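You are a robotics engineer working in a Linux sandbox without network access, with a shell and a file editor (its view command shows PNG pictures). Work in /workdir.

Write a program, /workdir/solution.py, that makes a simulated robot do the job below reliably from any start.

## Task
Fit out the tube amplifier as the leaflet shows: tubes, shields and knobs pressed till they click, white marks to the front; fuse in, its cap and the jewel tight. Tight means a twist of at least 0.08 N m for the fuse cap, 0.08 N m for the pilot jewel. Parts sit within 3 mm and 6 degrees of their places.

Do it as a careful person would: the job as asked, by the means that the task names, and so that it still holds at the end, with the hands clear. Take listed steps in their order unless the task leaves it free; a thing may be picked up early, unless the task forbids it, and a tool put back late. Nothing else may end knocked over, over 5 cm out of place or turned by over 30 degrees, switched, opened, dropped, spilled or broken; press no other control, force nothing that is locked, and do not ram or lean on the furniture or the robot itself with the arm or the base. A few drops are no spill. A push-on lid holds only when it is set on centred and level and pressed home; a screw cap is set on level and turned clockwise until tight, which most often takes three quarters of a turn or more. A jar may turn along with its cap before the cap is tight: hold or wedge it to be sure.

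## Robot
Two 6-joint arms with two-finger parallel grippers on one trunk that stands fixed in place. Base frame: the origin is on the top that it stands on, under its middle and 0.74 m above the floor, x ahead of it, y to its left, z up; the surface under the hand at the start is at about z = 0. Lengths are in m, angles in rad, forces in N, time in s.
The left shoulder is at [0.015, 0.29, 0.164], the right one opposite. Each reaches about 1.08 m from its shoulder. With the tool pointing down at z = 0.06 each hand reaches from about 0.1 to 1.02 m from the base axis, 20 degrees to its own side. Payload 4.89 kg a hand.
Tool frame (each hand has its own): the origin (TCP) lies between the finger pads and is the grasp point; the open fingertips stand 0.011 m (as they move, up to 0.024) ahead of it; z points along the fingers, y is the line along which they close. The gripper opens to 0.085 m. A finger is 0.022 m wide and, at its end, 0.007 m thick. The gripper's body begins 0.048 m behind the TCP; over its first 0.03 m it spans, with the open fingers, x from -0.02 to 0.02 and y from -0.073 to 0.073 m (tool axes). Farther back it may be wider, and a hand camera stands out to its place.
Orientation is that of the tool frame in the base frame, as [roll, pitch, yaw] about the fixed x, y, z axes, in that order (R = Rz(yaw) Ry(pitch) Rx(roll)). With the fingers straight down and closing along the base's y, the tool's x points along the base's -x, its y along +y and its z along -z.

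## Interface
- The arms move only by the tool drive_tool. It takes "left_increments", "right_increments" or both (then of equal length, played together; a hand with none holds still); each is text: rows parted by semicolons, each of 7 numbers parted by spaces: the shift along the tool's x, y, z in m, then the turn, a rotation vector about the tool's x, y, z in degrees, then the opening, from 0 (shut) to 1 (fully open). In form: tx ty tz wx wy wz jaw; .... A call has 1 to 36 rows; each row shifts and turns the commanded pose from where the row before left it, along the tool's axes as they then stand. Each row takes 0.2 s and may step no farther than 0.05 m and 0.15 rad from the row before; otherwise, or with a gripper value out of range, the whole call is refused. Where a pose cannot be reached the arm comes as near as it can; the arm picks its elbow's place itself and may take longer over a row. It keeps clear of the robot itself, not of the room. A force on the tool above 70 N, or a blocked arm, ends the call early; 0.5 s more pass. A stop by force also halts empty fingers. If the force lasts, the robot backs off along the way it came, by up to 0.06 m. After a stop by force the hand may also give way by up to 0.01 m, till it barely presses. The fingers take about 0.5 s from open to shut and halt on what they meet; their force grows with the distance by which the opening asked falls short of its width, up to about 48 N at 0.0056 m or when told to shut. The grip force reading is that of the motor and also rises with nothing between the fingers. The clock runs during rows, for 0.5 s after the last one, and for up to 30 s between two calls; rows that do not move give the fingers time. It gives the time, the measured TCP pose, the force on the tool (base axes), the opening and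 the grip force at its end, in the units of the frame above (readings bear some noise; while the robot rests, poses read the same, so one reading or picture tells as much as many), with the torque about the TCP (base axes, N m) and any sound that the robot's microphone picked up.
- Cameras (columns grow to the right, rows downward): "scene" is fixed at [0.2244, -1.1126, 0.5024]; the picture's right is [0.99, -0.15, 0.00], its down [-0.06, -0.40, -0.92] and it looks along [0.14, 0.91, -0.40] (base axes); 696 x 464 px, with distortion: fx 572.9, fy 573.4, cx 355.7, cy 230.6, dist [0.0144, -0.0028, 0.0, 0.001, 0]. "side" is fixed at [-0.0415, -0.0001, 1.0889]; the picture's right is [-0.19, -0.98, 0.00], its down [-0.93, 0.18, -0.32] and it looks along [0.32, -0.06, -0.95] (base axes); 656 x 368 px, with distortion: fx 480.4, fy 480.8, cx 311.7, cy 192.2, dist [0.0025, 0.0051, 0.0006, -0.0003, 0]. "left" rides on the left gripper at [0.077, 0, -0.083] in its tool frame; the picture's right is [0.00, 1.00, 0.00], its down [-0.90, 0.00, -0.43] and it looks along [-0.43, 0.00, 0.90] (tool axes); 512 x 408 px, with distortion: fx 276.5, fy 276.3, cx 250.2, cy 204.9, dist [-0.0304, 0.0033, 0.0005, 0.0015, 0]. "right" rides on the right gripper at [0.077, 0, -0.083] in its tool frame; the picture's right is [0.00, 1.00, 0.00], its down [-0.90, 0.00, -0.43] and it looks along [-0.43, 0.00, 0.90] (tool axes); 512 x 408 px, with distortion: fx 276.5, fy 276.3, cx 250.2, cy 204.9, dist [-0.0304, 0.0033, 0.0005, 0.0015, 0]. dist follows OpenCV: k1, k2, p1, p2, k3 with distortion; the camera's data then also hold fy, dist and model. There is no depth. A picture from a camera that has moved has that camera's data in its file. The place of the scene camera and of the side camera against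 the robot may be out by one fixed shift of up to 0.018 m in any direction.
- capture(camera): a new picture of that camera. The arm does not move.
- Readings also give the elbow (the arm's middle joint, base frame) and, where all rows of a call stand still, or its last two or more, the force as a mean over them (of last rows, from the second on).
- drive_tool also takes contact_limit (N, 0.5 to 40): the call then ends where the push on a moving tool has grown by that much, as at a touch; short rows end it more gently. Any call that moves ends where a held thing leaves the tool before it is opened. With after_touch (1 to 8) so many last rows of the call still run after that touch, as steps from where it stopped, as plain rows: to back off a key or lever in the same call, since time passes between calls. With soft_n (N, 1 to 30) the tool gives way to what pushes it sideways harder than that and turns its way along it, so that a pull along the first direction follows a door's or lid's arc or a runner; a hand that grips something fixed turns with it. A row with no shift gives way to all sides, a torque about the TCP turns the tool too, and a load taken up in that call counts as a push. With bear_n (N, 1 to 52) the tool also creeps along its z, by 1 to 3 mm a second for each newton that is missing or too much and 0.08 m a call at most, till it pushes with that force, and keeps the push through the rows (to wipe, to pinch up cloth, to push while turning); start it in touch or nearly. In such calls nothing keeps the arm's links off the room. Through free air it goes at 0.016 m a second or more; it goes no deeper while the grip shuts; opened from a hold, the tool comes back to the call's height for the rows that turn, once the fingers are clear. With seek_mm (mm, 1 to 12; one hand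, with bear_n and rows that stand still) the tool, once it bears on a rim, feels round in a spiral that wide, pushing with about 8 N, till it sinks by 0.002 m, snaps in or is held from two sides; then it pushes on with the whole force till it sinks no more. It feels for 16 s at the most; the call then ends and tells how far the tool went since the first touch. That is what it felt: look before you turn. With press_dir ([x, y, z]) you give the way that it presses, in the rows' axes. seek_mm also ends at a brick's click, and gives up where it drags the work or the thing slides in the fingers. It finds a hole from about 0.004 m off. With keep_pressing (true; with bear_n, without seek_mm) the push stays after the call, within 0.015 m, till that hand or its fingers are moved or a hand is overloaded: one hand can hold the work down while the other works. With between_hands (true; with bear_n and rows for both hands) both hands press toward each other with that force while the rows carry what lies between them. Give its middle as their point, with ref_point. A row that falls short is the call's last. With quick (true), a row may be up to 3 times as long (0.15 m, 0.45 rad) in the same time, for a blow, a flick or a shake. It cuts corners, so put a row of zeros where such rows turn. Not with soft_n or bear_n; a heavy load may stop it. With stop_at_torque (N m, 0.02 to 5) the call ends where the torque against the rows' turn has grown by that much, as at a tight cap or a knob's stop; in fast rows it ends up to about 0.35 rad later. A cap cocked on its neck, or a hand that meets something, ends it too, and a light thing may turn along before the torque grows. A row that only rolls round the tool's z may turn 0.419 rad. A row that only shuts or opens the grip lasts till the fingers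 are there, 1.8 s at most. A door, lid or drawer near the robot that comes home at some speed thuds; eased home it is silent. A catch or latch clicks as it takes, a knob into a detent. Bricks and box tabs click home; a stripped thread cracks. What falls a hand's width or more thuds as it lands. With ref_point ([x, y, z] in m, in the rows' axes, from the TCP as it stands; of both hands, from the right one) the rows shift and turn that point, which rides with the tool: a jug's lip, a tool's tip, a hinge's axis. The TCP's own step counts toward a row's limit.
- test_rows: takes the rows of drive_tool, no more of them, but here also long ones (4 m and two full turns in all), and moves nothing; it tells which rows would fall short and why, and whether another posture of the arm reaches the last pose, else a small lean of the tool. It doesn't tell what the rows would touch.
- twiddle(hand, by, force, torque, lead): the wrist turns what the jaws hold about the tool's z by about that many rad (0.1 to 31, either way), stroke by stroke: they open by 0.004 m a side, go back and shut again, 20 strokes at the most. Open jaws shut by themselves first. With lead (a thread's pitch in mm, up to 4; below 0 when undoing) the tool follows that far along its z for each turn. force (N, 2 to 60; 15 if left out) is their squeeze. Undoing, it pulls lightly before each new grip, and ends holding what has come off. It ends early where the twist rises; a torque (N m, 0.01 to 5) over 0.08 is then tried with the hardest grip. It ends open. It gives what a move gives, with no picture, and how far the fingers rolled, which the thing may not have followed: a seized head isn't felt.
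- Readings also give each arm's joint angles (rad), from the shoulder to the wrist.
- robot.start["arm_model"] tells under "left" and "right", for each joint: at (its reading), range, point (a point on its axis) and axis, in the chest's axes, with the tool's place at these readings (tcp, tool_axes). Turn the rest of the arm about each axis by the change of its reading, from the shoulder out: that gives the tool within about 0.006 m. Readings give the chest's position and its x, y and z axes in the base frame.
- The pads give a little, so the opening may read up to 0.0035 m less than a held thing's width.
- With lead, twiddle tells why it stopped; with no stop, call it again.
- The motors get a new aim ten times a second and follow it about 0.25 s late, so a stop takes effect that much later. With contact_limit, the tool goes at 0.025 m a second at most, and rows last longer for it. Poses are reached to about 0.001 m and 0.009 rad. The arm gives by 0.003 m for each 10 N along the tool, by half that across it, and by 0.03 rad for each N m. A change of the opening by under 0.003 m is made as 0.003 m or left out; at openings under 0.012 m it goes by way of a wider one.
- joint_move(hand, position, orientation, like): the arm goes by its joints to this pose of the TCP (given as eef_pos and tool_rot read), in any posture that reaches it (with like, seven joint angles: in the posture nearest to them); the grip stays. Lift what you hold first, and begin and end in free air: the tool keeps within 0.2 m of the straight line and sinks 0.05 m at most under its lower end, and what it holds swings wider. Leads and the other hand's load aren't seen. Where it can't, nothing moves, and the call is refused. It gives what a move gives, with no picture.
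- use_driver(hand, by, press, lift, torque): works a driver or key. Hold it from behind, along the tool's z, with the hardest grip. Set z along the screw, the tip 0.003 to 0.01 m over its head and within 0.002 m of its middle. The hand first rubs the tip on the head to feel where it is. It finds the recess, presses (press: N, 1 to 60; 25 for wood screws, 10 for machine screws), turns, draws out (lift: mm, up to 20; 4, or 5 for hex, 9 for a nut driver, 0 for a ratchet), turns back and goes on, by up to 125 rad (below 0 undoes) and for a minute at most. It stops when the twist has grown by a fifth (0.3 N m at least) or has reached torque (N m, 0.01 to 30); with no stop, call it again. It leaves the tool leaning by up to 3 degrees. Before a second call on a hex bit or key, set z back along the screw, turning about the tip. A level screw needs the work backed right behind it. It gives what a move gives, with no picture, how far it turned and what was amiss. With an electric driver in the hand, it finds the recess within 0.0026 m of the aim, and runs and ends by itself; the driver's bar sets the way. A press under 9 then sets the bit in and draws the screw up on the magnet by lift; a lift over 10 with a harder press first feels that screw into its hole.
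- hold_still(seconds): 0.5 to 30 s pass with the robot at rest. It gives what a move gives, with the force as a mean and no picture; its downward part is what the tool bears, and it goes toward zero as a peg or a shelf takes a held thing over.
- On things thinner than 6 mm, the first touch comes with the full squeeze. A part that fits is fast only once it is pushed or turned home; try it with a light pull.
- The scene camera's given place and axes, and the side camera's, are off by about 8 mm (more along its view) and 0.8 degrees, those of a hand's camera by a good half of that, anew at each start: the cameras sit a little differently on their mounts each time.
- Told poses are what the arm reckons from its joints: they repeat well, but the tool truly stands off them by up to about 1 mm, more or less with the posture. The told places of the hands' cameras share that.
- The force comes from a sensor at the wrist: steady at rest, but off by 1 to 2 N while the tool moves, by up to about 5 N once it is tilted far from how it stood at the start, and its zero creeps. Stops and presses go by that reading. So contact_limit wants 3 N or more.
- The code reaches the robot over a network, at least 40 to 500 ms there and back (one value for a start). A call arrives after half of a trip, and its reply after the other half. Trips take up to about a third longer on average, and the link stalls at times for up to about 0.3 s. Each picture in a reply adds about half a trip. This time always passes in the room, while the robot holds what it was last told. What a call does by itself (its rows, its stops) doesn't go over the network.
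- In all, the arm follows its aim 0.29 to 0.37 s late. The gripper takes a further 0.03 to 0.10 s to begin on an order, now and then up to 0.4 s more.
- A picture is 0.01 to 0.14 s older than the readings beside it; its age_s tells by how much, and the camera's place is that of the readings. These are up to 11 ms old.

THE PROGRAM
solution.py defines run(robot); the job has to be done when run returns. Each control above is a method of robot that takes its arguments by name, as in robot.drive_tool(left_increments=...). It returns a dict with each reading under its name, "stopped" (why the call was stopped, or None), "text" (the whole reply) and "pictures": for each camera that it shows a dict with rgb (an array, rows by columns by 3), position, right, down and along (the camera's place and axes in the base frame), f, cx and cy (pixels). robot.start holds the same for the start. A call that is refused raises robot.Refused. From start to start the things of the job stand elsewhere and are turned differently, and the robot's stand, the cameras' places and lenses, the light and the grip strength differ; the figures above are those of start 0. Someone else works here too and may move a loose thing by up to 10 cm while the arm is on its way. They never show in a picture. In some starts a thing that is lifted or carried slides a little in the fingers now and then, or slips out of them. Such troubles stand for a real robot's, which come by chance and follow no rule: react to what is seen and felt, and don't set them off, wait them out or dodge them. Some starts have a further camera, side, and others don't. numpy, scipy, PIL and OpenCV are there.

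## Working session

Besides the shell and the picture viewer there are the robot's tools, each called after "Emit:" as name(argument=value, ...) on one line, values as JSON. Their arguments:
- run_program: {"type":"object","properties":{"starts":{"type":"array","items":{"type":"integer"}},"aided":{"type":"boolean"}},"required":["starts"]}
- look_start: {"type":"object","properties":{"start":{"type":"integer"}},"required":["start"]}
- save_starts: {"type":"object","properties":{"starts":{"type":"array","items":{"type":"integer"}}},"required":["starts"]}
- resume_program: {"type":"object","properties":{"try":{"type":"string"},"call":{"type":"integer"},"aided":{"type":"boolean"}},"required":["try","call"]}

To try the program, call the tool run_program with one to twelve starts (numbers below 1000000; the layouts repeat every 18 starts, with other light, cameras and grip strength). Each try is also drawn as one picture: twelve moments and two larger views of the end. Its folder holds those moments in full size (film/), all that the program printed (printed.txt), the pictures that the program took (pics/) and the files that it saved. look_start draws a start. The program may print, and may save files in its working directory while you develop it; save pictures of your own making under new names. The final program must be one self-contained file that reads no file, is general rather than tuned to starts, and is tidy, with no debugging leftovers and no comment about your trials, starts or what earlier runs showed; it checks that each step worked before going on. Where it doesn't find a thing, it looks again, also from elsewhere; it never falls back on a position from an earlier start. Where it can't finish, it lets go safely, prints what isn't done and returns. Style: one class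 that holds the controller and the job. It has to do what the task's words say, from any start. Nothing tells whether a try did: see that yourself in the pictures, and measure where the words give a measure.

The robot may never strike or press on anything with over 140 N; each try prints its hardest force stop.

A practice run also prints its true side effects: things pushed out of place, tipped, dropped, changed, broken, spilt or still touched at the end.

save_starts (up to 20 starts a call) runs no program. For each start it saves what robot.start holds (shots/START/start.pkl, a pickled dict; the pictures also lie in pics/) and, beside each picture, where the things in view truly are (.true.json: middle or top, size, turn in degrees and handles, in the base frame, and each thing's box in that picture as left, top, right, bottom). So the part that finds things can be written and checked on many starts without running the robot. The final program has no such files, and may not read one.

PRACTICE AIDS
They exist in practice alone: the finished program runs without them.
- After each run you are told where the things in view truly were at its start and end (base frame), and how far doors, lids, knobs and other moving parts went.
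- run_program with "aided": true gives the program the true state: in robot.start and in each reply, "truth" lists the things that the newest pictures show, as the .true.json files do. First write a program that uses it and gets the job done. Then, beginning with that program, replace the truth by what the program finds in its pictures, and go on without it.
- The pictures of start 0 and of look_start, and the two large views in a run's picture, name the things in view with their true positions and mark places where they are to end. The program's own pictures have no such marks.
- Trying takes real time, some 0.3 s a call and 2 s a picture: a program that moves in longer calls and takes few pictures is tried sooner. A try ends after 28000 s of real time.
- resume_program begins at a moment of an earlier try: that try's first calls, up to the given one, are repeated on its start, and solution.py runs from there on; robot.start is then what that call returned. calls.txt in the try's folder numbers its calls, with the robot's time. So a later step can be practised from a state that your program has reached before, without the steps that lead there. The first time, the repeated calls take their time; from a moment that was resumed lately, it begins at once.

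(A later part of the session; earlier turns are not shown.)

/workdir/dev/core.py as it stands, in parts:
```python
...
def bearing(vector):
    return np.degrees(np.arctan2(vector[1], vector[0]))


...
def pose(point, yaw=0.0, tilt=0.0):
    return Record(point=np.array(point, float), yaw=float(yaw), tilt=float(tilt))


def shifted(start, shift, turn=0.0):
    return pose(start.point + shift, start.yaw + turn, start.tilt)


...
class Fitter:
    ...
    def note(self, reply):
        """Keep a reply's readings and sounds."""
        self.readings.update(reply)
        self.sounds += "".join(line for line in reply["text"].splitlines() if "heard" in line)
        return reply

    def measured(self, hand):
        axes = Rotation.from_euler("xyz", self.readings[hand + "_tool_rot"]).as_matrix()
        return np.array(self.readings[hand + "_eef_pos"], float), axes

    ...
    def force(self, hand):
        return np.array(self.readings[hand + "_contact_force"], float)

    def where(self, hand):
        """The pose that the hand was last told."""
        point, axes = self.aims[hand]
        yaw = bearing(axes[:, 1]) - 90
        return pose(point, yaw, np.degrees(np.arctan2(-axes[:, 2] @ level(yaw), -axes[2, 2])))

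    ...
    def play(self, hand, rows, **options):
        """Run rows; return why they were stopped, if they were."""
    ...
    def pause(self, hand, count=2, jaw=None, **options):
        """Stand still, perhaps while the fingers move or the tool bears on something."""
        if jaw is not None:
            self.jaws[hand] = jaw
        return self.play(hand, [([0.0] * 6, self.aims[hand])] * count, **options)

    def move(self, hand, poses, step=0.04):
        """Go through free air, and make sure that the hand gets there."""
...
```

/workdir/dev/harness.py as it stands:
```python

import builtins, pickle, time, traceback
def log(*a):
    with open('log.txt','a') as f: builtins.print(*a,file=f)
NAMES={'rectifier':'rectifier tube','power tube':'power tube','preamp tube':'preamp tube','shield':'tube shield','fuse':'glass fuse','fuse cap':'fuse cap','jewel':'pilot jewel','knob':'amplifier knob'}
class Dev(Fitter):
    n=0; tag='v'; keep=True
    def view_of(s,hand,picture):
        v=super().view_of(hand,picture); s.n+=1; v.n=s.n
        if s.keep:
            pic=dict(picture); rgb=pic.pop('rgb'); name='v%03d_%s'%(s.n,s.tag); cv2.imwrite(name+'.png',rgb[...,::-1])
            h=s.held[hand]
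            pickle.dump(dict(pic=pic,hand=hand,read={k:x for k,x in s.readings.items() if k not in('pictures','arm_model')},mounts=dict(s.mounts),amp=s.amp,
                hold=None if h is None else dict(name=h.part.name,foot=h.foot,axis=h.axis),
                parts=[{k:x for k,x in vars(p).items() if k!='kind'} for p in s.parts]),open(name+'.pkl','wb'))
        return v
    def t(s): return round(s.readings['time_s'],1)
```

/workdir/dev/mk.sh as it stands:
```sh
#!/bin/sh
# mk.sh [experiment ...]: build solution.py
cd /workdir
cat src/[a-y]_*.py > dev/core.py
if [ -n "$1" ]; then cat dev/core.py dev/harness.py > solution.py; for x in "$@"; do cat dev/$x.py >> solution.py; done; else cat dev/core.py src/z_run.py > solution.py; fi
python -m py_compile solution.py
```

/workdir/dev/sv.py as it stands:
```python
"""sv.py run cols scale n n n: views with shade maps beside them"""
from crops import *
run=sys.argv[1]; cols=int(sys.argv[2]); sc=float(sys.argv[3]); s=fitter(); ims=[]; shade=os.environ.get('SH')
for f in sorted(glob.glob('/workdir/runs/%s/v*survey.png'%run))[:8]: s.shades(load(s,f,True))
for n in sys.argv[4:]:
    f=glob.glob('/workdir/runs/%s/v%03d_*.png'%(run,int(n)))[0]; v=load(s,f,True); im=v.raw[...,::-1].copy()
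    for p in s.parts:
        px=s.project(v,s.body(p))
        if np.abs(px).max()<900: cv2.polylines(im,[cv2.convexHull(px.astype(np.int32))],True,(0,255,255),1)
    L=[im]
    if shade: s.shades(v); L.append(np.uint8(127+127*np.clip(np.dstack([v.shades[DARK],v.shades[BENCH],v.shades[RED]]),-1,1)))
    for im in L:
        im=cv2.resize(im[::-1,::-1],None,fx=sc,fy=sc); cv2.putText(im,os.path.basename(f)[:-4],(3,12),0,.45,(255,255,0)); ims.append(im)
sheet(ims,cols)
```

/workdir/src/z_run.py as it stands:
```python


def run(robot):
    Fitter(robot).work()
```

Emit:
run_program(starts=[7,5], aided=true)

```text
start 7: the program ran to its end; ended at 617 s after 274 calls; force stops 0; side effects: none; picture: runs/025_start7/film.png
truly, at the start (base frame, m): rectifier tube middle [0.26, 0.305, 0.052], turned -40.0 degrees; power tube middle [0.39, 0.305, 0.06], turned -150.0 degrees; power tube middle [0.325, 0.305, 0.06], turned -65.0 degrees; preamp tube middle [0.39, 0.235, 0.04], turned -90.0 degrees; tube shield middle [0.425, -0.225, 0.04], turned -90.0 degrees; preamp tube middle [0.325, 0.235, 0.04], turned -90.0 degrees; tube shield middle [0.359, -0.225, 0.04], turned -90.0 degrees; preamp tube middle [0.26, 0.235, 0.04], turned -90.0 degrees; tube shield middle [0.293, -0.225, 0.04], turned -90.0 degrees; fuse cap middle [0.367, -0.3, 0.025], turned -90.0 degrees; pilot jewel middle [0.329, -0.348, 0.023], turned -111.0 degrees; amplifier knob middle [0.225, -0.225, 0.022], turned -55.0 degrees; amplifier knob middle [0.31, -0.3, 0.022], turned -140.0 degrees; amplifier knob middle [0.249, -0.3, 0.022], turned -20.0 degrees; amplifier knob middle [0.188, -0.3, 0.022], turned -110.0 degrees; amplifier leaflet middle [0.592, -0.424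, 0.133], turned -89.0 degrees
truly, at the end (base frame, m): glass fuse middle [0.302, 0.132, 0.09], turned -173.0 degrees; rectifier tube middle [0.26, 0.305, 0.052], turned -40.0 degrees; power tube middle [0.39, 0.305, 0.06], turned -150.0 degrees; power tube middle [0.325, 0.305, 0.06], turned -65.0 degrees; preamp tube middle [0.39, 0.235, 0.04], turned -90.0 degrees; tube shield middle [0.425, -0.225, 0.04], turned -90.0 degrees; preamp tube middle [0.325, 0.235, 0.04], turned -90.0 degrees; tube shield middle [0.359, -0.225, 0.04], turned -90.0 degrees; preamp tube middle [0.26, 0.235, 0.04], turned -90.0 degrees; tube shield middle [0.293, -0.225, 0.04], turned -90.0 degrees; fuse cap middle [0.302, 0.132, 0.098], turned -90.0 degrees; pilot jewel middle [0.329, -0.348, 0.023], turned -111.0 degrees; amplifier knob middle [0.225, -0.225, 0.022], turned -55.0 degrees; amplifier knob middle [0.31, -0.3, 0.022], turned -140.0 degrees; amplifier knob middle [0.249, -0.3, 0.022], turned -20.0 degrees; amplifier knob middle [0.188, -0.3, 0.022], turned -110.0 degrees
Looking again, since no jewel was found.
Looking again, since no jewel was found.
Looking again, since no jewel was found.
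Looking again, since no jewel was found.
Looking again, since no jewel was found.
Gave up, since no jewel was found. Not fitted: 1 x rectifier, 2 x power tube, 3 x preamp tube, 3 x shield, 1 x jewel, 4 x knob.

start 5: the program ran to its end; ended at 810 s after 410 calls; force stops 0; side effects: none; picture: runs/025_start5/film.png
truly, at the start (base frame, m): rectifier tube middle [0.26, 0.305, 0.052], turned -40.0 degrees; power tube middle [0.39, 0.305, 0.06], turned -150.0 degrees; power tube middle [0.325, 0.305, 0.06], turned -65.0 degrees; preamp tube middle [0.39, 0.235, 0.04], turned -90.0 degrees; tube shield middle [0.425, -0.225, 0.04], turned -90.0 degrees; preamp tube middle [0.325, 0.235, 0.04], turned -90.0 degrees; tube shield middle [0.359, -0.225, 0.04], turned -90.0 degrees; preamp tube middle [0.26, 0.235, 0.04], turned -90.0 degrees; tube shield middle [0.293, -0.225, 0.04], turned -90.0 degrees; fuse cap middle [0.443, -0.348, 0.025], turned 88.0 degrees; pilot jewel middle [0.369, -0.282, 0.023], turned -64.0 degrees; amplifier knob middle [0.212, -0.211, 0.022], turned -52.0 degrees; amplifier knob middle [0.31, -0.3, 0.022], turned -140.0 degrees; amplifier knob middle [0.249, -0.3, 0.022], turned -20.0 degrees; amplifier knob middle [0.188, -0.3, 0.022], turned -110.0 degrees; amplifier leaflet middle [0.585, -0.39, 0.133], turned -90.0 degrees
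truly, at the end (base frame, m): glass fuse middle [0.302, 0.133, 0.09], turned -90.0 degrees; rectifier tube middle [0.26, 0.305, 0.052], turned -40.0 degrees; power tube middle [0.39, 0.305, 0.06], turned -150.0 degrees; power tube middle [0.325, 0.305, 0.06], turned -65.0 degrees; preamp tube middle [0.39, 0.235, 0.04], turned -90.0 degrees; tube shield middle [0.425, -0.225, 0.04], turned -90.0 degrees; preamp tube middle [0.325, 0.235, 0.04], turned -90.0 degrees; tube shield middle [0.359, -0.225, 0.04], turned -90.0 degrees; preamp tube middle [0.26, 0.235, 0.04], turned -90.0 degrees; tube shield middle [0.293, -0.225, 0.04], turned -90.0 degrees; fuse cap middle [0.302, 0.132, 0.098], turned 91.0 degrees; pilot jewel middle [0.369, -0.282, 0.023], turned -64.0 degrees; amplifier knob middle [0.212, -0.211, 0.022], turned -52.0 degrees; amplifier knob middle [0.31, -0.3, 0.022], turned -140.0 degrees; amplifier knob middle [0.249, -0.3, 0.022], turned -20.0 degrees; amplifier knob middle [0.188, -0.3, 0.022], turned -110.0 degrees
Looking again, since no jewel was found.
Looking again, since no jewel was found.
Looking again, since no jewel was found.
Looking again, since no jewel was found.
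Looking again, since no jewel was found.
Gave up, since no jewel was found. Not fitted: 1 x rectifier, 2 x power tube, 3 x preamp tube, 3 x shield, 1 x jewel, 4 x knob.
```

```bash
cd /workdir; cut -c1-150 runs/025_start7/log.txt | head -90; echo; cut -c1-150 runs/025_start5/log.txt | head -100 | tail -62
```

```text
  41.1 #26 survey left amp [ 0.3116  0.0004 -0.044 ]
       fuse foot[196.7 236.6  12. ] ax[0. 0. 1.] mark None sc 0.99
       power tube foot[392.4 305.9  14.5] ax[0. 0. 1.] mark None sc 0.94
       preamp tube foot[392.6 235.6  12. ] ax[0. 0. 1.] mark None sc 0.89
       power tube foot[326.5 306.2  14.5] ax[0. 0. 1.] mark None sc 0.87
       preamp tube foot[326.7 235.3  12. ] ax[0. 0. 1.] mark None sc 0.84
       preamp tube foot[261.5 236.2  12. ] ax[0. 0. 1.] mark None sc 0.82
       rectifier foot[261.8 306.6  14.5] ax[0. 0. 1.] mark None sc 0.78
  41.1 #26 FIT fuse foot[196.7 236.6  12. ] ax[0. 0. 1.] mark None sc 0.99 (-0.008, 0.132)
  41.1 #26  examined fuse foot[196.7 236.6  12. ] ax[0. 0. 1.] mark None sc 0.99 | truth d[1.7 1.6 0. ] mark -180 T0
  41.1 #28  plan fuse (-0.008, 0.132) [196.7 236.6  57.5] y-0 t0 home cpu 0.2 calls 2
  59.5 #38  picked True open 0.0065 foot [-0.5  0.  45.5]
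  59.5 #39  insert [303.2 132.4 119.5] y-0 t-0
  68.5 #44    feel True [ 0.1 -0.7  4.4] F [ 1.1  0.  -0.5]
  71.6 #46 DONE fuse
 132.6 #78 survey right amp [0.3094 0.0006 0.0467]
       shield foot[ 424.6 -224.5   12. ] ax[0. 0. 1.] mark None sc 0.93
       shield foot[ 358.5 -223.8   12. ] ax[0. 0. 1.] mark None sc 0.91
       shield foot[ 292.4 -224.    12. ] ax[0. 0. 1.] mark None sc 0.91
       knob foot[ 309.  -299.4   12. ] ax[0. 0. 1.] mark None sc 0.78
       knob foot[ 186.5 -299.4   12. ] ax[0. 0. 1.] mark None sc 0.74
       knob foot[ 247.9 -299.6   12. ] ax[0. 0. 1.] mark None sc 0.74
       knob foot[ 223.3 -224.    12. ] ax[0. 0. 1.] mark None sc 0.73
       fuse cap foot[ 367.2 -298.7   12. ] ax[0. 0. 1.] mark None sc 0.72
 132.6 #78 FIT fuse cap foot[ 367.2 -298.7   12. ] ax[0. 0. 1.] mark None sc 0.72 (-0.008, 0.132)
 156.6 #84    end v21 0.11 cos 0.92
 156.6 #84    end v22 0.13 cos 0.92
 156.6 #84  examined fuse cap foot[ 366.8 -299.1   12. ] ax[0. 0. 1.] mark None sc 0.64 | truth d[-0.2  0.9 -0.5] mark -180 T0
 156.6 #86  plan fuse cap (-0.008, 0.132) [ 366.8 -299.1   44.3] y0 t0 home cpu 0.3 calls 2
 163.4 #89    seen fuse cap foot[ 367.2 -299.1   12. ] ax[0. 0. 1.] mark None sc 0.66 | truth d[ 0.2  0.9 -0.5] mark -180 T0
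 175.6 #96  picked True open 0.0209 foot [ 0.  -0.  32.6]
 175.6 #97  insert [301.3 132.6 119.6] y0 t0
 186.7 #102    feel True [-0.1  0.7  7.9] F [0.2 0.5 0.8]
 204.1 #103     {'bear_n': 8, 'seek_mm': 4} [301.3 132.1 121.3] y-1.0 F [3.4 5.5 5.6] Tz 0.02  
 206.4 #104     {'bear_n': 5, 'stop_at_torque': 0.15} [301.2 132.2 121.2] y-39.7 F [3.4 6.4 5.4] Tz 0.01  
 216.0 #108     {'bear_n': 5, 'stop_at_torque': 0.15} [299.5 133.7 118.3] y-40.9 F [-2.2  9.   4.3] Tz 0.02  
 227.0 #113     {'bear_n': 5, 'stop_at_torque': 0.15} [301.3 132.3 119.6] y-40.8 F [-0.5 -2.4  7. ] Tz 0.01  
 236.6 #117     {'bear_n': 5, 'stop_at_torque': 0.15} [301.2 132.6 117. ] y-40.8 F [-0.3 -2.6  5.2] Tz -0.01  
 246.2 #121     {'bear_n': 5, 'stop_at_torque': 0.15} [300.9 132.6 119.5] y-40.9 F [-0.6  2.5  5.6] Tz 0.0  
 255.9 #125     {'bear_n': 5, 'stop_at_torque': 0.15} [301.  132.7 118.9] y-40.9 F [-2.2  7.   3.1] Tz -0.01  
 265.5 #129     {'bear_n': 5, 'stop_at_torque': 0.15} [300.9 132.5 118.7] y-41.0 F [-1.6  5.8  4.1] Tz 0.01  
 275.6 #133     {'bear_n': 5, 'stop_at_torque': 0.15} [301.1 132.5 118.6] y-40.7 F [-4.4  5.9  5.8] Tz 0.0  
 285.2 #137     {'bear_n': 5, 'stop_at_torque': 0.15} [300.4 132.6 119.4] y-40.9 F [-3.1 10.2  3.2] Tz 0.01  
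 296.3 #142     {'bear_n': 5, 'stop_at_torque': 0.15} [301.4 132.  118.9] y-40.9 F [-0.3 -2.5  4.5] Tz -0.03  
 306.2 #146     {'bear_n': 5, 'stop_at_torque': 0.15} [301.5 132.  118.2] y-40.9 F [-0.7 -2.9  6.9] Tz 0.01  
 315.8 #150     {'bear_n': 5, 'stop_at_torque': 0.15} [301.2 132.5 119.7] y-40.9 F [-0.9 -2.3  6.3] Tz 0.0  
 325.5 #154     {'bear_n': 5, 'stop_at_torque': 0.15} [301.3 132.3 119.2] y-40.9 F [-0.2 -1.2  4.5] Tz -0.01  
 335.1 #158     {'bear_n': 5, 'stop_at_torque': 0.15} [301.4 132.2 118.7] y-41.0 F [-0.5 -1.4  4.8] Tz 0.08  
 342.5 #162     {'bear_n': 5, 'stop_at_torque': 0.15} [301.6 132.  119.5] y30.3 F [ 0.9  0.3 -0.3] Tz -0.18 e grew by the amount asked; the commanded 
 352.7 #169    tighten True zero -0.02 Tz 0.17 turn 4.9
 355.8 #171 DONE fuse cap
 394.4 #191 survey right amp [0.3092 0.0007 0.0703]
       shield foot[ 424.7 -224.5   12. ] ax[0. 0. 1.] mark None sc 0.93
       shield foot[ 292.4 -224.    12. ] ax[0. 0. 1.] mark None sc 0.91
       shield foot[ 358.8 -224.    12. ] ax[0. 0. 1.] mark None sc 0.91
       knob foot[ 309.1 -299.9   12. ] ax[0. 0. 1.] mark None sc 0.78
       knob foot[ 247.8 -299.7   12. ] ax[0. 0. 1.] mark None sc 0.76
       knob foot[ 186.4 -300.    12. ] ax[0. 0. 1.] mark None sc 0.74
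       knob foot[ 223.6 -224.3   12. ] ax[0. 0. 1.] mark None sc 0.74
 444.3 #210 survey right amp [0.3092 0.0007 0.0703]
       shield foot[ 425.  -224.5   12. ] ax[0. 0. 1.] mark None sc 0.92
       shield foot[ 292.5 -223.9   12. ] ax[0. 0. 1.] mark None sc 0.90
       shield foot[ 358.7 -224.5   12. ] ax[0. 0. 1.] mark None sc 0.90
       knob foot[ 309.5 -299.6   12. ] ax[0. 0. 1.] mark None sc 0.78
       knob foot[ 186.6 -300.    12. ] ax[0. 0. 1.] mark None sc 0.75
       knob foot[ 223.6 -224.2   12. ] ax[0. 0. 1.] mark None sc 0.75
       knob foot[ 247.3 -299.8   12. ] ax[0. 0. 1.] mark None sc 0.75
 494.1 #229 survey right amp [0.3092 0.0007 0.0703]
       shield foot[ 424.8 -224.3   12. ] ax[0. 0. 1.] mark None sc 0.92
       shield foot[ 358.6 -224.    12. ] ax[0. 0. 1.] mark None sc 0.91
       shield foot[ 292.3 -224.    12. ] ax[0. 0. 1.] mark None sc 0.91
       knob foot[ 309.1 -299.8   12. ] ax[0. 0. 1.] mark None sc 0.78
       knob foot[ 247.8 -300.3   12. ] ax[0. 0. 1.] mark None sc 0.75
       knob foot[ 224.  -224.4   12. ] ax[0. 0. 1.] mark None sc 0.75
       knob foot[ 187.  -299.7   12. ] ax[0. 0. 1.] mark None sc 0.73
 543.7 #248 survey right amp [0.3092 0.0007 0.0703]
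       shield foot[ 424.9 -224.4   12. ] ax[0. 0. 1.] mark None sc 0.92
       shield foot[ 292.2 -224.1   12. ] ax[0. 0. 1.] mark None sc 0.91
       shield foot[ 358.5 -224.2   12. ] ax[0. 0. 1.] mark None sc 0.91
       knob foot[ 309.1 -299.    12. ] ax[0. 0. 1.] mark None sc 0.79
       knob foot[ 248.2 -299.5   12. ] ax[0. 0. 1.] mark None sc 0.76
       knob foot[ 186.8 -299.3   12. ] ax[0. 0. 1.] mark None sc 0.75
       knob foot[ 224.1 -224.2   12. ] ax[0. 0. 1.] mark None sc 0.75
 593.4 #268 survey right amp [0.3092 0.0007 0.0703]
       shield foot[ 424.5 -224.3   12. ] ax[0. 0. 1.] mark None sc 0.92
       shield foot[ 358.9 -224.    12. ] ax[0. 0. 1.] mark None sc 0.91
       shield foot[ 292.6 -223.9   12. ] ax[0. 0. 1.] mark None sc 0.90
       knob foot[ 309.3 -299.2   12. ] ax[0. 0. 1.] mark None sc 0.78
       knob foot[ 248.3 -299.7   12. ] ax[0. 0. 1.] mark None sc 0.75
       knob foot[ 186.8 -299.8   12. ] ax[0. 0. 1.] mark None sc 0.74

 214.1 #119  picked True open 0.0209 foot [ 0.2  0.  32. ]
 214.1 #120  insert [301.1 131.5 119. ] y0 t-0
 224.4 #125    feel True [ 0.7 -0.6  7.9] F [0.1 0.  0.3]
 229.4 #126     {'bear_n': 8, 'seek_mm': 4} [302.5 132.  120.4] y0.3 F [-0.2 -1.4  0.9] Tz 0.02  or is held from two sides; the commanded pose is now 
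 231.6 #127     {'bear_n': 5, 'stop_at_torque': 0.15} [302.5 131.7 120.3] y-39.5 F [-2.2 -5.5  4.3] Tz 0.04  
 240.9 #131     {'bear_n': 5, 'stop_at_torque': 0.15} [302.5 131.7 119.5] y-39.9 F [-1.7 -3.8  5.7] Tz 0.03  
 250.3 #135     {'bear_n': 5, 'stop_at_torque': 0.15} [302.4 131.6 118.9] y-39.7 F [-1.2 -2.3  2.3] Tz 0.03  
 259.8 #139     {'bear_n': 5, 'stop_at_torque': 0.15} [302.7 131.3 118.2] y-39.3 F [ 1.1 -6.3  5.4] Tz 0.02  
 269.1 #143     {'bear_n': 5, 'stop_at_torque': 0.15} [302.6 131.9 118.9] y-39.7 F [ 2.  -6.9  5.9] Tz 0.01  
 278.6 #147     {'bear_n': 5, 'stop_at_torque': 0.15} [302.3 131.7 120.6] y-40.0 F [ 1.1 -5.8  5.5] Tz 0.02  
 288.1 #151     {'bear_n': 5, 'stop_at_torque': 0.15} [302.3 132.  120.2] y-39.3 F [ 0.6 -6.6  5.2] Tz 0.0  
 297.5 #155     {'bear_n': 5, 'stop_at_torque': 0.15} [302.7 132.  119.6] y-39.5 F [ 2.1 -6.3  3. ] Tz 0.0  
 306.8 #159     {'bear_n': 5, 'stop_at_torque': 0.15} [302.2 132.  118.7] y-39.8 F [ 1.4 -7.7  5.6] Tz 0.02  
 316.3 #163     {'bear_n': 5, 'stop_at_torque': 0.15} [302.3 132.1 120.9] y-39.7 F [ 1.7 -7.6  5.5] Tz 0.03  
 325.8 #167     {'bear_n': 5, 'stop_at_torque': 0.15} [302.4 132.  119.1] y-39.9 F [ 2.  -6.7  4.9] Tz 0.03  
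 335.3 #171     {'bear_n': 5, 'stop_at_torque': 0.15} [302.  132.5 118.8] y-39.4 F [-2.6 -5.3  5.5] Tz 0.03  
 344.6 #175     {'bear_n': 5, 'stop_at_torque': 0.15} [301.7 132.7 119.4] y-39.7 F [-4.  -1.1  7.4] Tz -0.01  
 354.0 #179     {'bear_n': 5, 'stop_at_torque': 0.15} [302.1 132.2 116.9] y-39.4 F [-3.9  4.   4.2] Tz 0.14  
 360.9 #183     {'bear_n': 5, 'stop_at_torque': 0.15} [302.2 132.4 118.7] y34.8 F [ 0.8 -0.6 -0.5] Tz -0.11 e grew by the amount asked; the commanded 
 371.9 #191    tighten False zero 0.0 Tz 0.05 turn 5.6
 376.7 #195     {'bear_n': 5, 'stop_at_torque': 0.15} [301.5 132.2 119.8] y37.7 F [1.8 0.5 0.2] Tz -0.14 e grew by the amount asked; the commanded pos
 387.6 #203    tighten False zero 0.0 Tz 0.11 turn 5.6
 392.4 #207     {'bear_n': 5, 'stop_at_torque': 0.15} [301.5 131.8 119. ] y38.8 F [-0.4 -1.3  1.2] Tz -0.12 e grew by the amount asked; the commanded 
 403.4 #215    tighten False zero 0.01 Tz 0.09 turn 5.6
 408.0 #219     {'bear_n': 5, 'stop_at_torque': 0.15} [302.6 132.7 119.5] y37.3 F [-0.8 -0.4  0.1] Tz -0.11 e grew by the amount asked; the commanded 
 418.9 #227    tighten False zero 0.02 Tz 0.02 turn 5.6
 423.7 #231     {'bear_n': 5, 'stop_at_torque': 0.15} [302.1 132.3 119.4] y38.4 F [ 1.1  0.6 -1. ] Tz -0.13 e grew by the amount asked; the commanded 
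 434.6 #239    tighten False zero 0.03 Tz 0.08 turn 5.6
 439.2 #243     {'bear_n': 5, 'stop_at_torque': 0.15} [302.  132.3 119.4] y38.5 F [ 1.1 -0.1  0.1] Tz -0.11 e grew by the amount asked; the commanded 
 450.1 #251    tighten False zero 0.01 Tz 0.1 turn 5.6
 454.7 #255     {'bear_n': 5, 'stop_at_torque': 0.15} [302.2 132.4 119.7] y38.5 F [ 1.1 -0.3 -0.6] Tz -0.13 e grew by the amount asked; the commanded 
 465.8 #263    tighten False zero 0.02 Tz 0.06 turn 5.6
 470.4 #267     {'bear_n': 5, 'stop_at_torque': 0.15} [302.  132.1 120. ] y37.7 F [ 0.6  0.8 -0.7] Tz -0.11 e grew by the amount asked; the commanded 
 481.3 #275    tighten False zero 0.01 Tz 0.05 turn 5.6
 486.1 #279     {'bear_n': 5, 'stop_at_torque': 0.15} [302.3 132.6 119.6] y38.7 F [ 0.4 -0.4 -0.5] Tz -0.14 e grew by the amount asked; the commanded 
 497.0 #287    tighten False zero 0.03 Tz 0.14 turn 5.6
 503.4 #292 NOT FAST fuse cap
 503.4 #292 FIT fuse cap foot[301.5 131.2  87. ] ax[0. 0. 1.] mark None sc 0.70 (-0.008, 0.132)
 503.4 #294  plan fuse cap (-0.008, 0.132) [301.5 131.2 119.3] y0 t0 home cpu 0.2 calls 2
 514.2 #300    feel True [ 0.1  0.9 -9.5] F [ 1.6  2.9 -0.3]
 515.4 #301  picked False open 0.0209 foot [ 0.  -0.  32.8]
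 516.6 #302     {'bear_n': 5, 'stop_at_torque': 0.15} [301.3 132.1 119.8] y-3.7 F [-0.8 -0.5  0. ] Tz -0.13 e grew by the amount asked; the commanded 
 519.3 #304    tighten True zero -0.08 Tz 0.16 turn 1.4
 522.2 #306 DONE fuse cap
 563.2 #327 survey right amp [ 0.3104 -0.0007  0.4255]
       shield foot[ 424.1 -224.8   12. ] ax[0. 0. 1.] mark None sc 0.92
       shield foot[ 358.1 -225.1   12. ] ax[0. 0. 1.] mark None sc 0.90
       shield foot[ 291.7 -225.1   12. ] ax[0. 0. 1.] mark None sc 0.89
       knob foot[ 187.1 -301.4   12. ] ax[0. 0. 1.] mark None sc 0.80
       knob foot[ 210.5 -212.3   12. ] ax[0. 0. 1.] mark None sc 0.79
       knob foot[ 309.5 -300.8   12. ] ax[0. 0. 1.] mark None sc 0.78
       knob foot[ 247.5 -301.6   12. ] ax[0. 0. 1.] mark None sc 0.77
 620.4 #346 survey right amp [ 0.3104 -0.0007  0.4255]
       shield foot[ 424.5 -224.6   12. ] ax[0. 0. 1.] mark None sc 0.92
       shield foot[ 358.1 -224.7   12. ] ax[0. 0. 1.] mark None sc 0.91
       shield foot[ 292.1 -225.    12. ] ax[0. 0. 1.] mark None sc 0.90
       knob foot[ 186.2 -301.7   12. ] ax[0. 0. 1.] mark None sc 0.80
       knob foot[ 248.2 -301.3   12. ] ax[0. 0. 1.] mark None sc 0.78
       knob foot[ 210.7 -212.1   12. ] ax[0. 0. 1.] mark None sc 0.78
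       knob foot[ 309. -301.   12.] ax[0. 0. 1.] mark None sc 0.77
 676.0 #365 survey right amp [ 0.3104 -0.0007  0.4255]
       shield foot[ 424.2 -224.8   12. ] ax[0. 0. 1.] mark None sc 0.92
```

```bash
cd /workdir/dev; cat > e14.py <<'E'
def run(robot):
    s=Dev.__new__(Dev); s.robot=robot; s.readings=dict(robot.start); s.sounds=''; h='right'
    s.note(robot.hold_still(seconds=0.5)); s.aims={h:s.measured(h)}; s.jaws={h:0.0}
    def L(tag,r=None):
        t=[t for t in s.readings.get('truth') or [] if t['name']=='fuse cap']
        log(tag,'y%.2f'%(bearing(s.measured(h)[1][:,1])-90),'cmd %.1f'%s.where(h).yaw,(s.measured(h)[0]*1000).round(1),'F',s.force(h),'T',s.readings[h+'_wrist_torque'],t and (t[0]['yaw'],t[0]['centre'],t[0].get('turn')),s.sounds,(r or '')[:40]); s.sounds=''
    robot.capture(camera='scene'); 
    s.pause(h,1,jaw=0.029); L('open'); s.move(h,[pose(s.where(h).point,40)]); L('back'); s.pause(h,1,jaw=0.0); L('shut')
    for k in range(36):
        rows=s.rows(h,[shifted(s.where(h),0,-2)]); r=s.play(h,rows+[([0.0]*6,rows[-1][1])]*2); L('step',r)
    log(s.readings['text']); log([t for t in s.readings.get('truth') or [] if t['name']=='fuse cap'])
E
sh mk.sh e14; rm -f /tmp/m.png; SH=1 python sv.py 025_start7 4 0.75 15 16 17 18; grep -n "^15[0-9]" ../runs/025_start7/calls.txt; ls ../runs/025_start7 | grep png | tr '\n' ' '
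```

```text
150:150 315.8 s drive_tool
151:151 317.5 s drive_tool
152:152 320.6 s drive_tool
153:153 321.8 s drive_tool
154:154 325.5 s drive_tool
155:155 327.2 s drive_tool
156:156 330.2 s drive_tool
157:157 331.5 s drive_tool
158:158 335.1 s drive_tool
159:159 336.8 s drive_tool
film.png v001_v.png v006_survey.png v007_survey.png v008_survey.png v009_pick.png v010_insert.png v015_survey.png v016_survey.png v017_survey.png v018_survey.png v019_survey.png v020_survey.png v021_exam.png v022_exam.png v023_pick.png v024_insert.png v025_survey.png v026_survey.png v027_survey.png v028_survey.png v029_survey.png v030_survey.png v031_survey.png v032_survey.png v033_survey.png v034_survey.png v035_survey.png v036_survey.png v037_survey.png v038_survey.png v039_survey.png v040_survey.png v041_survey.png v042_survey.png v043_survey.png v044_survey.png v045_survey.png v046_survey.png v047_survey.png v048_survey.png v049_survey.png v050_survey.png v051_survey.png v052_survey.png v053_survey.png v054_survey.png 
```

Emit:
resume_program(try="025_start7", call=158, aided=true)

```text
start 7: the program ran to its end; ended at 396 s after 41 calls; force stops 0; side effects: amp fuse cap is still touched; picture: runs/026_start7/film.png
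truly, at the start (base frame, m): rectifier tube middle [0.26, 0.305, 0.052], turned -40.0 degrees; power tube middle [0.39, 0.305, 0.06], turned -150.0 degrees; power tube middle [0.325, 0.305, 0.06], turned -65.0 degrees; preamp tube middle [0.39, 0.235, 0.04], turned -90.0 degrees; tube shield middle [0.425, -0.225, 0.04], turned -90.0 degrees; preamp tube middle [0.325, 0.235, 0.04], turned -90.0 degrees; tube shield middle [0.359, -0.225, 0.04], turned -90.0 degrees; preamp tube middle [0.26, 0.235, 0.04], turned -90.0 degrees; tube shield middle [0.293, -0.225, 0.04], turned -90.0 degrees; fuse cap middle [0.367, -0.3, 0.025], turned -90.0 degrees; pilot jewel middle [0.329, -0.348, 0.023], turned -111.0 degrees; amplifier knob middle [0.225, -0.225, 0.022], turned -55.0 degrees; amplifier knob middle [0.31, -0.3, 0.022], turned -140.0 degrees; amplifier knob middle [0.249, -0.3, 0.022], turned -20.0 degrees; amplifier knob middle [0.188, -0.3, 0.022], turned -110.0 degrees; amplifier leaflet middle [0.592, -0.424, 0.133], turned -89.0 degrees
truly, at the end (base frame, m): rectifier tube middle [0.26, 0.305, 0.052], turned -40.0 degrees; power tube middle [0.39, 0.305, 0.06], turned -150.0 degrees; power tube middle [0.325, 0.305, 0.06], turned -65.0 degrees; preamp tube middle [0.39, 0.235, 0.04], turned -90.0 degrees; tube shield middle [0.425, -0.225, 0.04], turned -90.0 degrees; preamp tube middle [0.325, 0.235, 0.04], turned -90.0 degrees; tube shield middle [0.359, -0.225, 0.04], turned -90.0 degrees; preamp tube middle [0.26, 0.235, 0.04], turned -90.0 degrees; tube shield middle [0.293, -0.225, 0.04], turned -90.0 degrees; fuse cap middle [0.302, 0.132, 0.098], turned -91.0 degrees; pilot jewel middle [0.329, -0.348, 0.023], turned -111.0 degrees; amplifier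 knob middle [0.225, -0.225, 0.022], turned -55.0 degrees; amplifier knob middle [0.31, -0.3, 0.022], turned -140.0 degrees; amplifier knob middle [0.249, -0.3, 0.022], turned -20.0 degrees; amplifier knob middle [0.188, -0.3, 0.022], turned -110.0 degrees; tube amplifier chassis middle [0.31, 0.0, 0.07], turned -90.0 degrees
```

View /tmp/m.png

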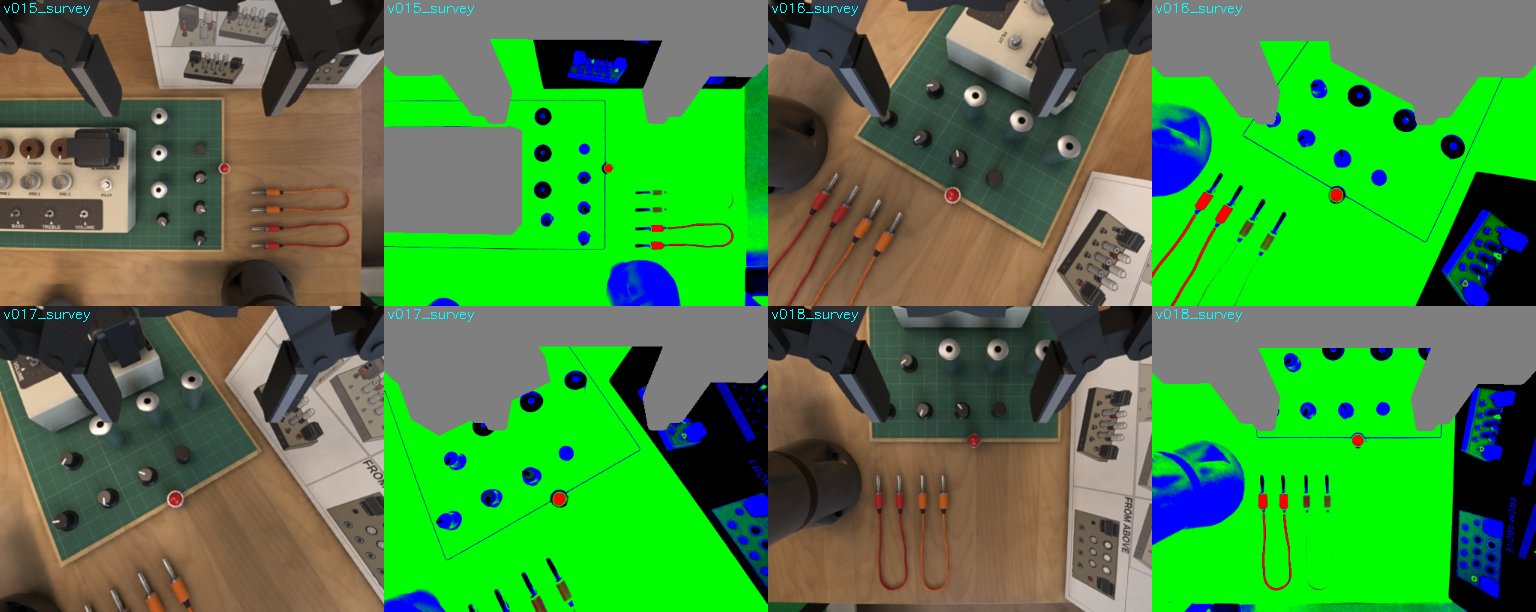

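```bash
cd /workdir; cut -c1-200 runs/026_start7/log.txt; cat dev/t1.py
```

```text
open y-41.11 cmd -41.1 [301.4 132.2 118.7] F [-0.2  0.2 -0.1] T [-0.01, -0.04, -0.01] (-78.0, [0.302, 0.132, 0.098], None)  
back y39.91 cmd 40.0 [301.3 132.2 116.5] F [ 0.2  0.  -0.3] T [0.0, 0.01, -0.01] (-78.0, [0.302, 0.132, 0.098], None)  
shut y39.80 cmd 40.0 [301.5 132.  116.6] F [ 1.2 -1.3  0.4] T [0.02, 0.01, -0.04] (-78.0, [0.302, 0.132, 0.098], None)  
step y37.91 cmd 38.0 [301.5 132.  116.6] F [ 0.2 -0.1  0.2] T [-0.02, -0.02, 0.1] (-80.0, [0.302, 0.132, 0.098], None)  
step y36.07 cmd 36.0 [301.5 132.  116.6] F [-0.2 -0.3  0.4] T [0.04, -0.04, 0.11] (-81.0, [0.302, 0.132, 0.098], None)  
step y34.18 cmd 34.0 [301.5 132.  116.6] F [-0.1  0.   0.4] T [0.01, -0.04, 0.12] (-83.0, [0.302, 0.132, 0.098], None)  
step y32.18 cmd 32.0 [301.5 132.  116.6] F [-0.2  0.1  0.1] T [0.0, -0.07, 0.14] (-85.0, [0.302, 0.132, 0.098], None)  
step y30.23 cmd 30.0 [301.5 132.  116.6] F [ 0.2 -0.4 -0.1] T [0.06, 0.01, 0.13] (-87.0, [0.302, 0.132, 0.098], None)  
step y27.99 cmd 28.0 [301.5 132.  116.6] F [-0.1 -0.1  0.1] T [0.01, -0.03, 0.12] (-89.0, [0.302, 0.132, 0.098], None)  
step y26.39 cmd 26.0 [301.5 132.  116.6] F [-0.3 -0.3 -0.1] T [0.07, -0.08, 0.2] (-91.0, [0.302, 0.132, 0.098], None)  
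step y24.10 cmd 24.0 [301.4 132.  116.6] F [-0.1  0.1  0. ] T [-0.01, -0.04, 0.26] (-91.0, [0.302, 0.132, 0.098], None)  
step y22.32 cmd 22.0 [301.5 132.  116.5] F [-0.3  0.5 -0.4] T [-0.06, -0.04, 0.18] (-91.0, [0.302, 0.132, 0.098], None)  
step y20.26 cmd 20.0 [301.6 132.  116.5] F [ 0.8  0.6 -0.4] T [-0.04, 0.01, 0.19] (-91.0, [0.302, 0.132, 0.098], None)  
step y18.31 cmd 18.0 [301.6 132.  116.5] F [ 0.3 -0.1  0.1] T [0.05, 0.01, 0.25] (-91.0, [0.302, 0.132, 0.098], None)  
step y16.42 cmd 16.0 [301.6 132.1 116.4] F [-0.3 -0.3  0.2] T [0.0, -0.07, 0.3] (-91.0, [0.302, 0.132, 0.098], None)  
step y14.53 cmd 14.0 [301.7 132.1 116.5] F [ 2.9 -0.7  0.2] T [-0.01, -0.08, 0.32] (-91.0, [0.302, 0.132, 0.098], None)  
step y12.81 cmd 12.0 [301.7 132.1 116.6] F [0.1 0.  0. ] T [-0.03, -0.18, 0.43] (-91.0, [0.302, 0.132, 0.098], None)  
step y10.98 cmd 10.0 [301.5 132.1 116.6] F [-0.7  0.1  0.1] T [-0.03, -0.06, 0.52] (-91.0, [0.302, 0.132, 0.098], None)  
step y8.91 cmd 8.0 [301.6 132.1 116.6] F [ 0.  -0.4 -0.1] T [0.03, -0.04, 0.51] (-91.0, [0.302, 0.132, 0.098], None)  
step y6.57 cmd 6.0 [301.5 132.1 116.6] F [-0.2  0.1 -0.2] T [0.01, -0.09, 0.5] (-91.0, [0.302, 0.132, 0.098], None)  
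step y4.67 cmd 4.0 [301.6 132.2 116.7] F [0.  0.2 0. ] T [0.08, -0.07, 0.45] (-91.0, [0.302, 0.132, 0.098], None)  
step y2.90 cmd 2.0 [301.6 132.1 116.7] F [ 0.  -0.3  0.1] T [0.03, -0.06, 0.45] (-91.0, [0.302, 0.132, 0.098], None)  
step y0.89 cmd -0.0 [301.5 132.1 116.6] F [ 0.   0.1 -0.1] T [-0.03, -0.01, 0.42] (-91.0, [0.302, 0.132, 0.098], None)  
step y-1.41 cmd -2.0 [301.7 132.  116.7] F [ 0.3  0.5 -0.3] T [-0.13, -0.09, 0.32] (-91.0, [0.302, 0.132, 0.098], None)  
step y-3.53 cmd -4.0 [301.5 132.1 116.7] F [-0.5  0.1 -0.2] T [0.04, -0.01, 0.33] (-91.0, [0.302, 0.132, 0.098], None)  
step y-5.53 cmd -6.0 [301.5 132.1 116.7] F [-0.1 -0.2  0.3] T [0.03, -0.05, 0.3] (-91.0, [0.302, 0.132, 0.098], None)  
step y-7.60 cmd -8.0 [301.5 132.1 116.7] F [-0.4 -0.4  0.4] T [0.1, -0.05, 0.24] (-91.0, [0.302, 0.132, 0.098], None)  
step y-9.72 cmd -10.0 [301.6 132.1 116.7] F [0.1 0.  0.2] T [0.0, -0.03, 0.24] (-91.0, [0.302, 0.132, 0.098], None)  
step y-11.72 cmd -12.0 [301.6 132.1 116.6] F [-0.1 -0.6 -0.1] T [0.14, -0.08, 0.2] (-91.0, [0.302, 0.132, 0.098], None)  
step y-13.79 cmd -14.0 [301.6 132.1 116.6] F [-0.4  0.2 -0.6] T [-0.04, -0.06, 0.19] (-91.0, [0.302, 0.132, 0.098], None)  
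step y-15.62 cmd -16.0 [301.5 132.1 116.6] F [-0.4  0.4 -0.2] T [-0.06, -0.01, 0.22] (-91.0, [0.302, 0.132, 0.098], None)  
step y-17.28 cmd -18.0 [301.5 132.2 116.6] F [ 0.   0.1 -0.1] T [0.01, 0.0, 0.29] (-91.0, [0.302, 0.132, 0.098], None)  
step y-19.28 cmd -20.0 [301.4 132.3 116.5] F [-0.7  0.4 -0.3] T [0.01, -0.06, 0.38] (-91.0, [0.302, 0.132, 0.098], None)  
step y-21.18 cmd -22.0 [301.3 132.3 116.5] F [-0.3  0.  -0.5] T [0.02, -0.02, 0.43] (-91.0, [0.302, 0.132, 0.098], None)  
step y-23.12 cmd -24.0 [301.2 132.3 116.6] F [0.8 0.3 0. ] T [-0.06, 0.09, 0.41] (-91.0, [0.302, 0.132, 0.098], None)  
step y-25.01 cmd -26.0 [301.2 132.4 116.5] F [-0.1  0.1 -0.1] T [0.12, -0.02, 0.49] (-91.0, [0.302, 0.132, 0.098], None)  
step y-27.42 cmd -28.0 [301.1 132.4 116.5] F [ 0.3  0.3 -0.4] T [-0.02, 0.04, 0.48] (-91.0, [0.302, 0.132, 0.098], None)  
step y-29.43 cmd -30.0 [301.1 132.4 116.3] F [-0.2  1.  -0.2] T [-0.12, 0.05, 0.41] (-91.0, [0.302, 0.132, 0.098], None)  
step y-31.43 cmd -32.0 [301.  132.5 116.3] F [ 0.   1.  -0.3] T [-0.11, 0.02, 0.37] (-91.0, [0.302, 0.132, 0.098], None)  
time_s: 395.4
left_eef_pos: [0.4503, 0.6198, 0.4001]
left_tool_rot: [3.14, -0.004, -3.141]
left_contact_force: [0.1, -0.3, -0.4]
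left_mean force: [-0.06, -0.45, -0.55]
left_wrist_torque: [0.05, 0.03, -0.02]
left_opening: 0.0158
left_gripper_force: 0.0
left_joint angles: [-0.782, -0.164, 0.0, 1.585, 1.419, 1.574, -0.782]
left_elbow: [0.016, 0.3661, 0.5829]
right_eef_pos: [0.301, 0.1325, 0.1163]
right_tool_rot: [-3.14, -0.002, 2.593]
right_contact_force: [0.0, 1.0, -0.3]
right_mean force: [0.1, 0.46, -0.24]
right_wrist_torque: [-0.11, 0.02, 0.37]
right_opening: 0.0209
right_gripper_force: 49.5
right_joint angles: [0.934, 0.367, 0.0, 1.747, 2.11, 1.569, 1.484]
right_elbow: [0.145, -0.293, 0.5612]
right joints allow a turn about the tool's z of: [1.571, -4.538]
chest position: [-0.0001, 0.0001, 0.164]
chest axes: [[1.0, 0.0, 0.0], [0.0, 1.0, 0.0], [0.0, 0.0, 1.0]]
[{'name': 'fuse cap', 'centre': [0.302, 0.132, 0.098], 'size': [0.021, 0.021, 0.025], 'yaw': -91.0, 'tilt': 0, 'foot_top_z': [0.085, 0.111]}]
from crops import *
import time
INV={v:k for k,v in NAMES.items()}
R=['shield','knob','fuse cap','jewel']
for run in sorted(glob.glob('../runs/022*')):
    if len(sys.argv)>1 and run[-2:] not in sys.argv[1:]: continue
    s=fitter(); vs=[v for v in (load(s,f,True) for f in sorted(glob.glob(run+'/v*survey.png'))) if v.hand=='right']; s.parts=[]
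    T={}
    for v in vs:
        for t in v.truth:
            if INV.get(t['name']) in R: T[(t['name'],round(t['centre'][0],2),round(t['centre'][1],2))]=t
    c=time.process_time(); F=s.detect(vs,R); print(run[-2:],len(vs),'cpu',round(time.process_time()-c,1))
    used=set(); out=[]
    def d(p): return '%s%s%.2f'%(p.name[0],'^v-'[0 if p.axis[2]>.5 else 1 if p.axis[2]<-.5 else 2],p.score)
    for t in T.values():
        near=[(i,p) for i,p in enumerate(F) if np.linalg.norm(s.middle(p)[:2]-t['centre'][:2])<.025]; used|={i for i,p in near}
        if not near: out.append('MISS '+t['name']); continue
        p=near[0][1]; ok=p.name==INV[t['name']] and abs(np.degrees(np.arccos(p.axis[2]))-t['tilt'])<30
        alt=[q for i,q in near if q.name!=p.name or abs(q.axis[2]-p.axis[2])>.5]
        out.append(('' if ok else 'WRONG(%s) '%t['name'])+d(p)+'/%.1f'%(np.linalg.norm(s.middle(p)[:2]-t['centre'][:2])*1000)+('('+d(alt[0])+')' if alt else ''))
    print('  ',' '.join(out)); print('   other',[d(p) for i,p in enumerate(F) if i not in used][:4])
    ims=[]
    for v in vs: ims.append(np.uint8(127+127*np.dstack([v.shades[DARK],v.shades[LIGHT],v.shades[RED]]))[::-1,::-1])
    cv2.imwrite('/tmp/sh%s.png'%run[-2:],np.hstack(ims))
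```

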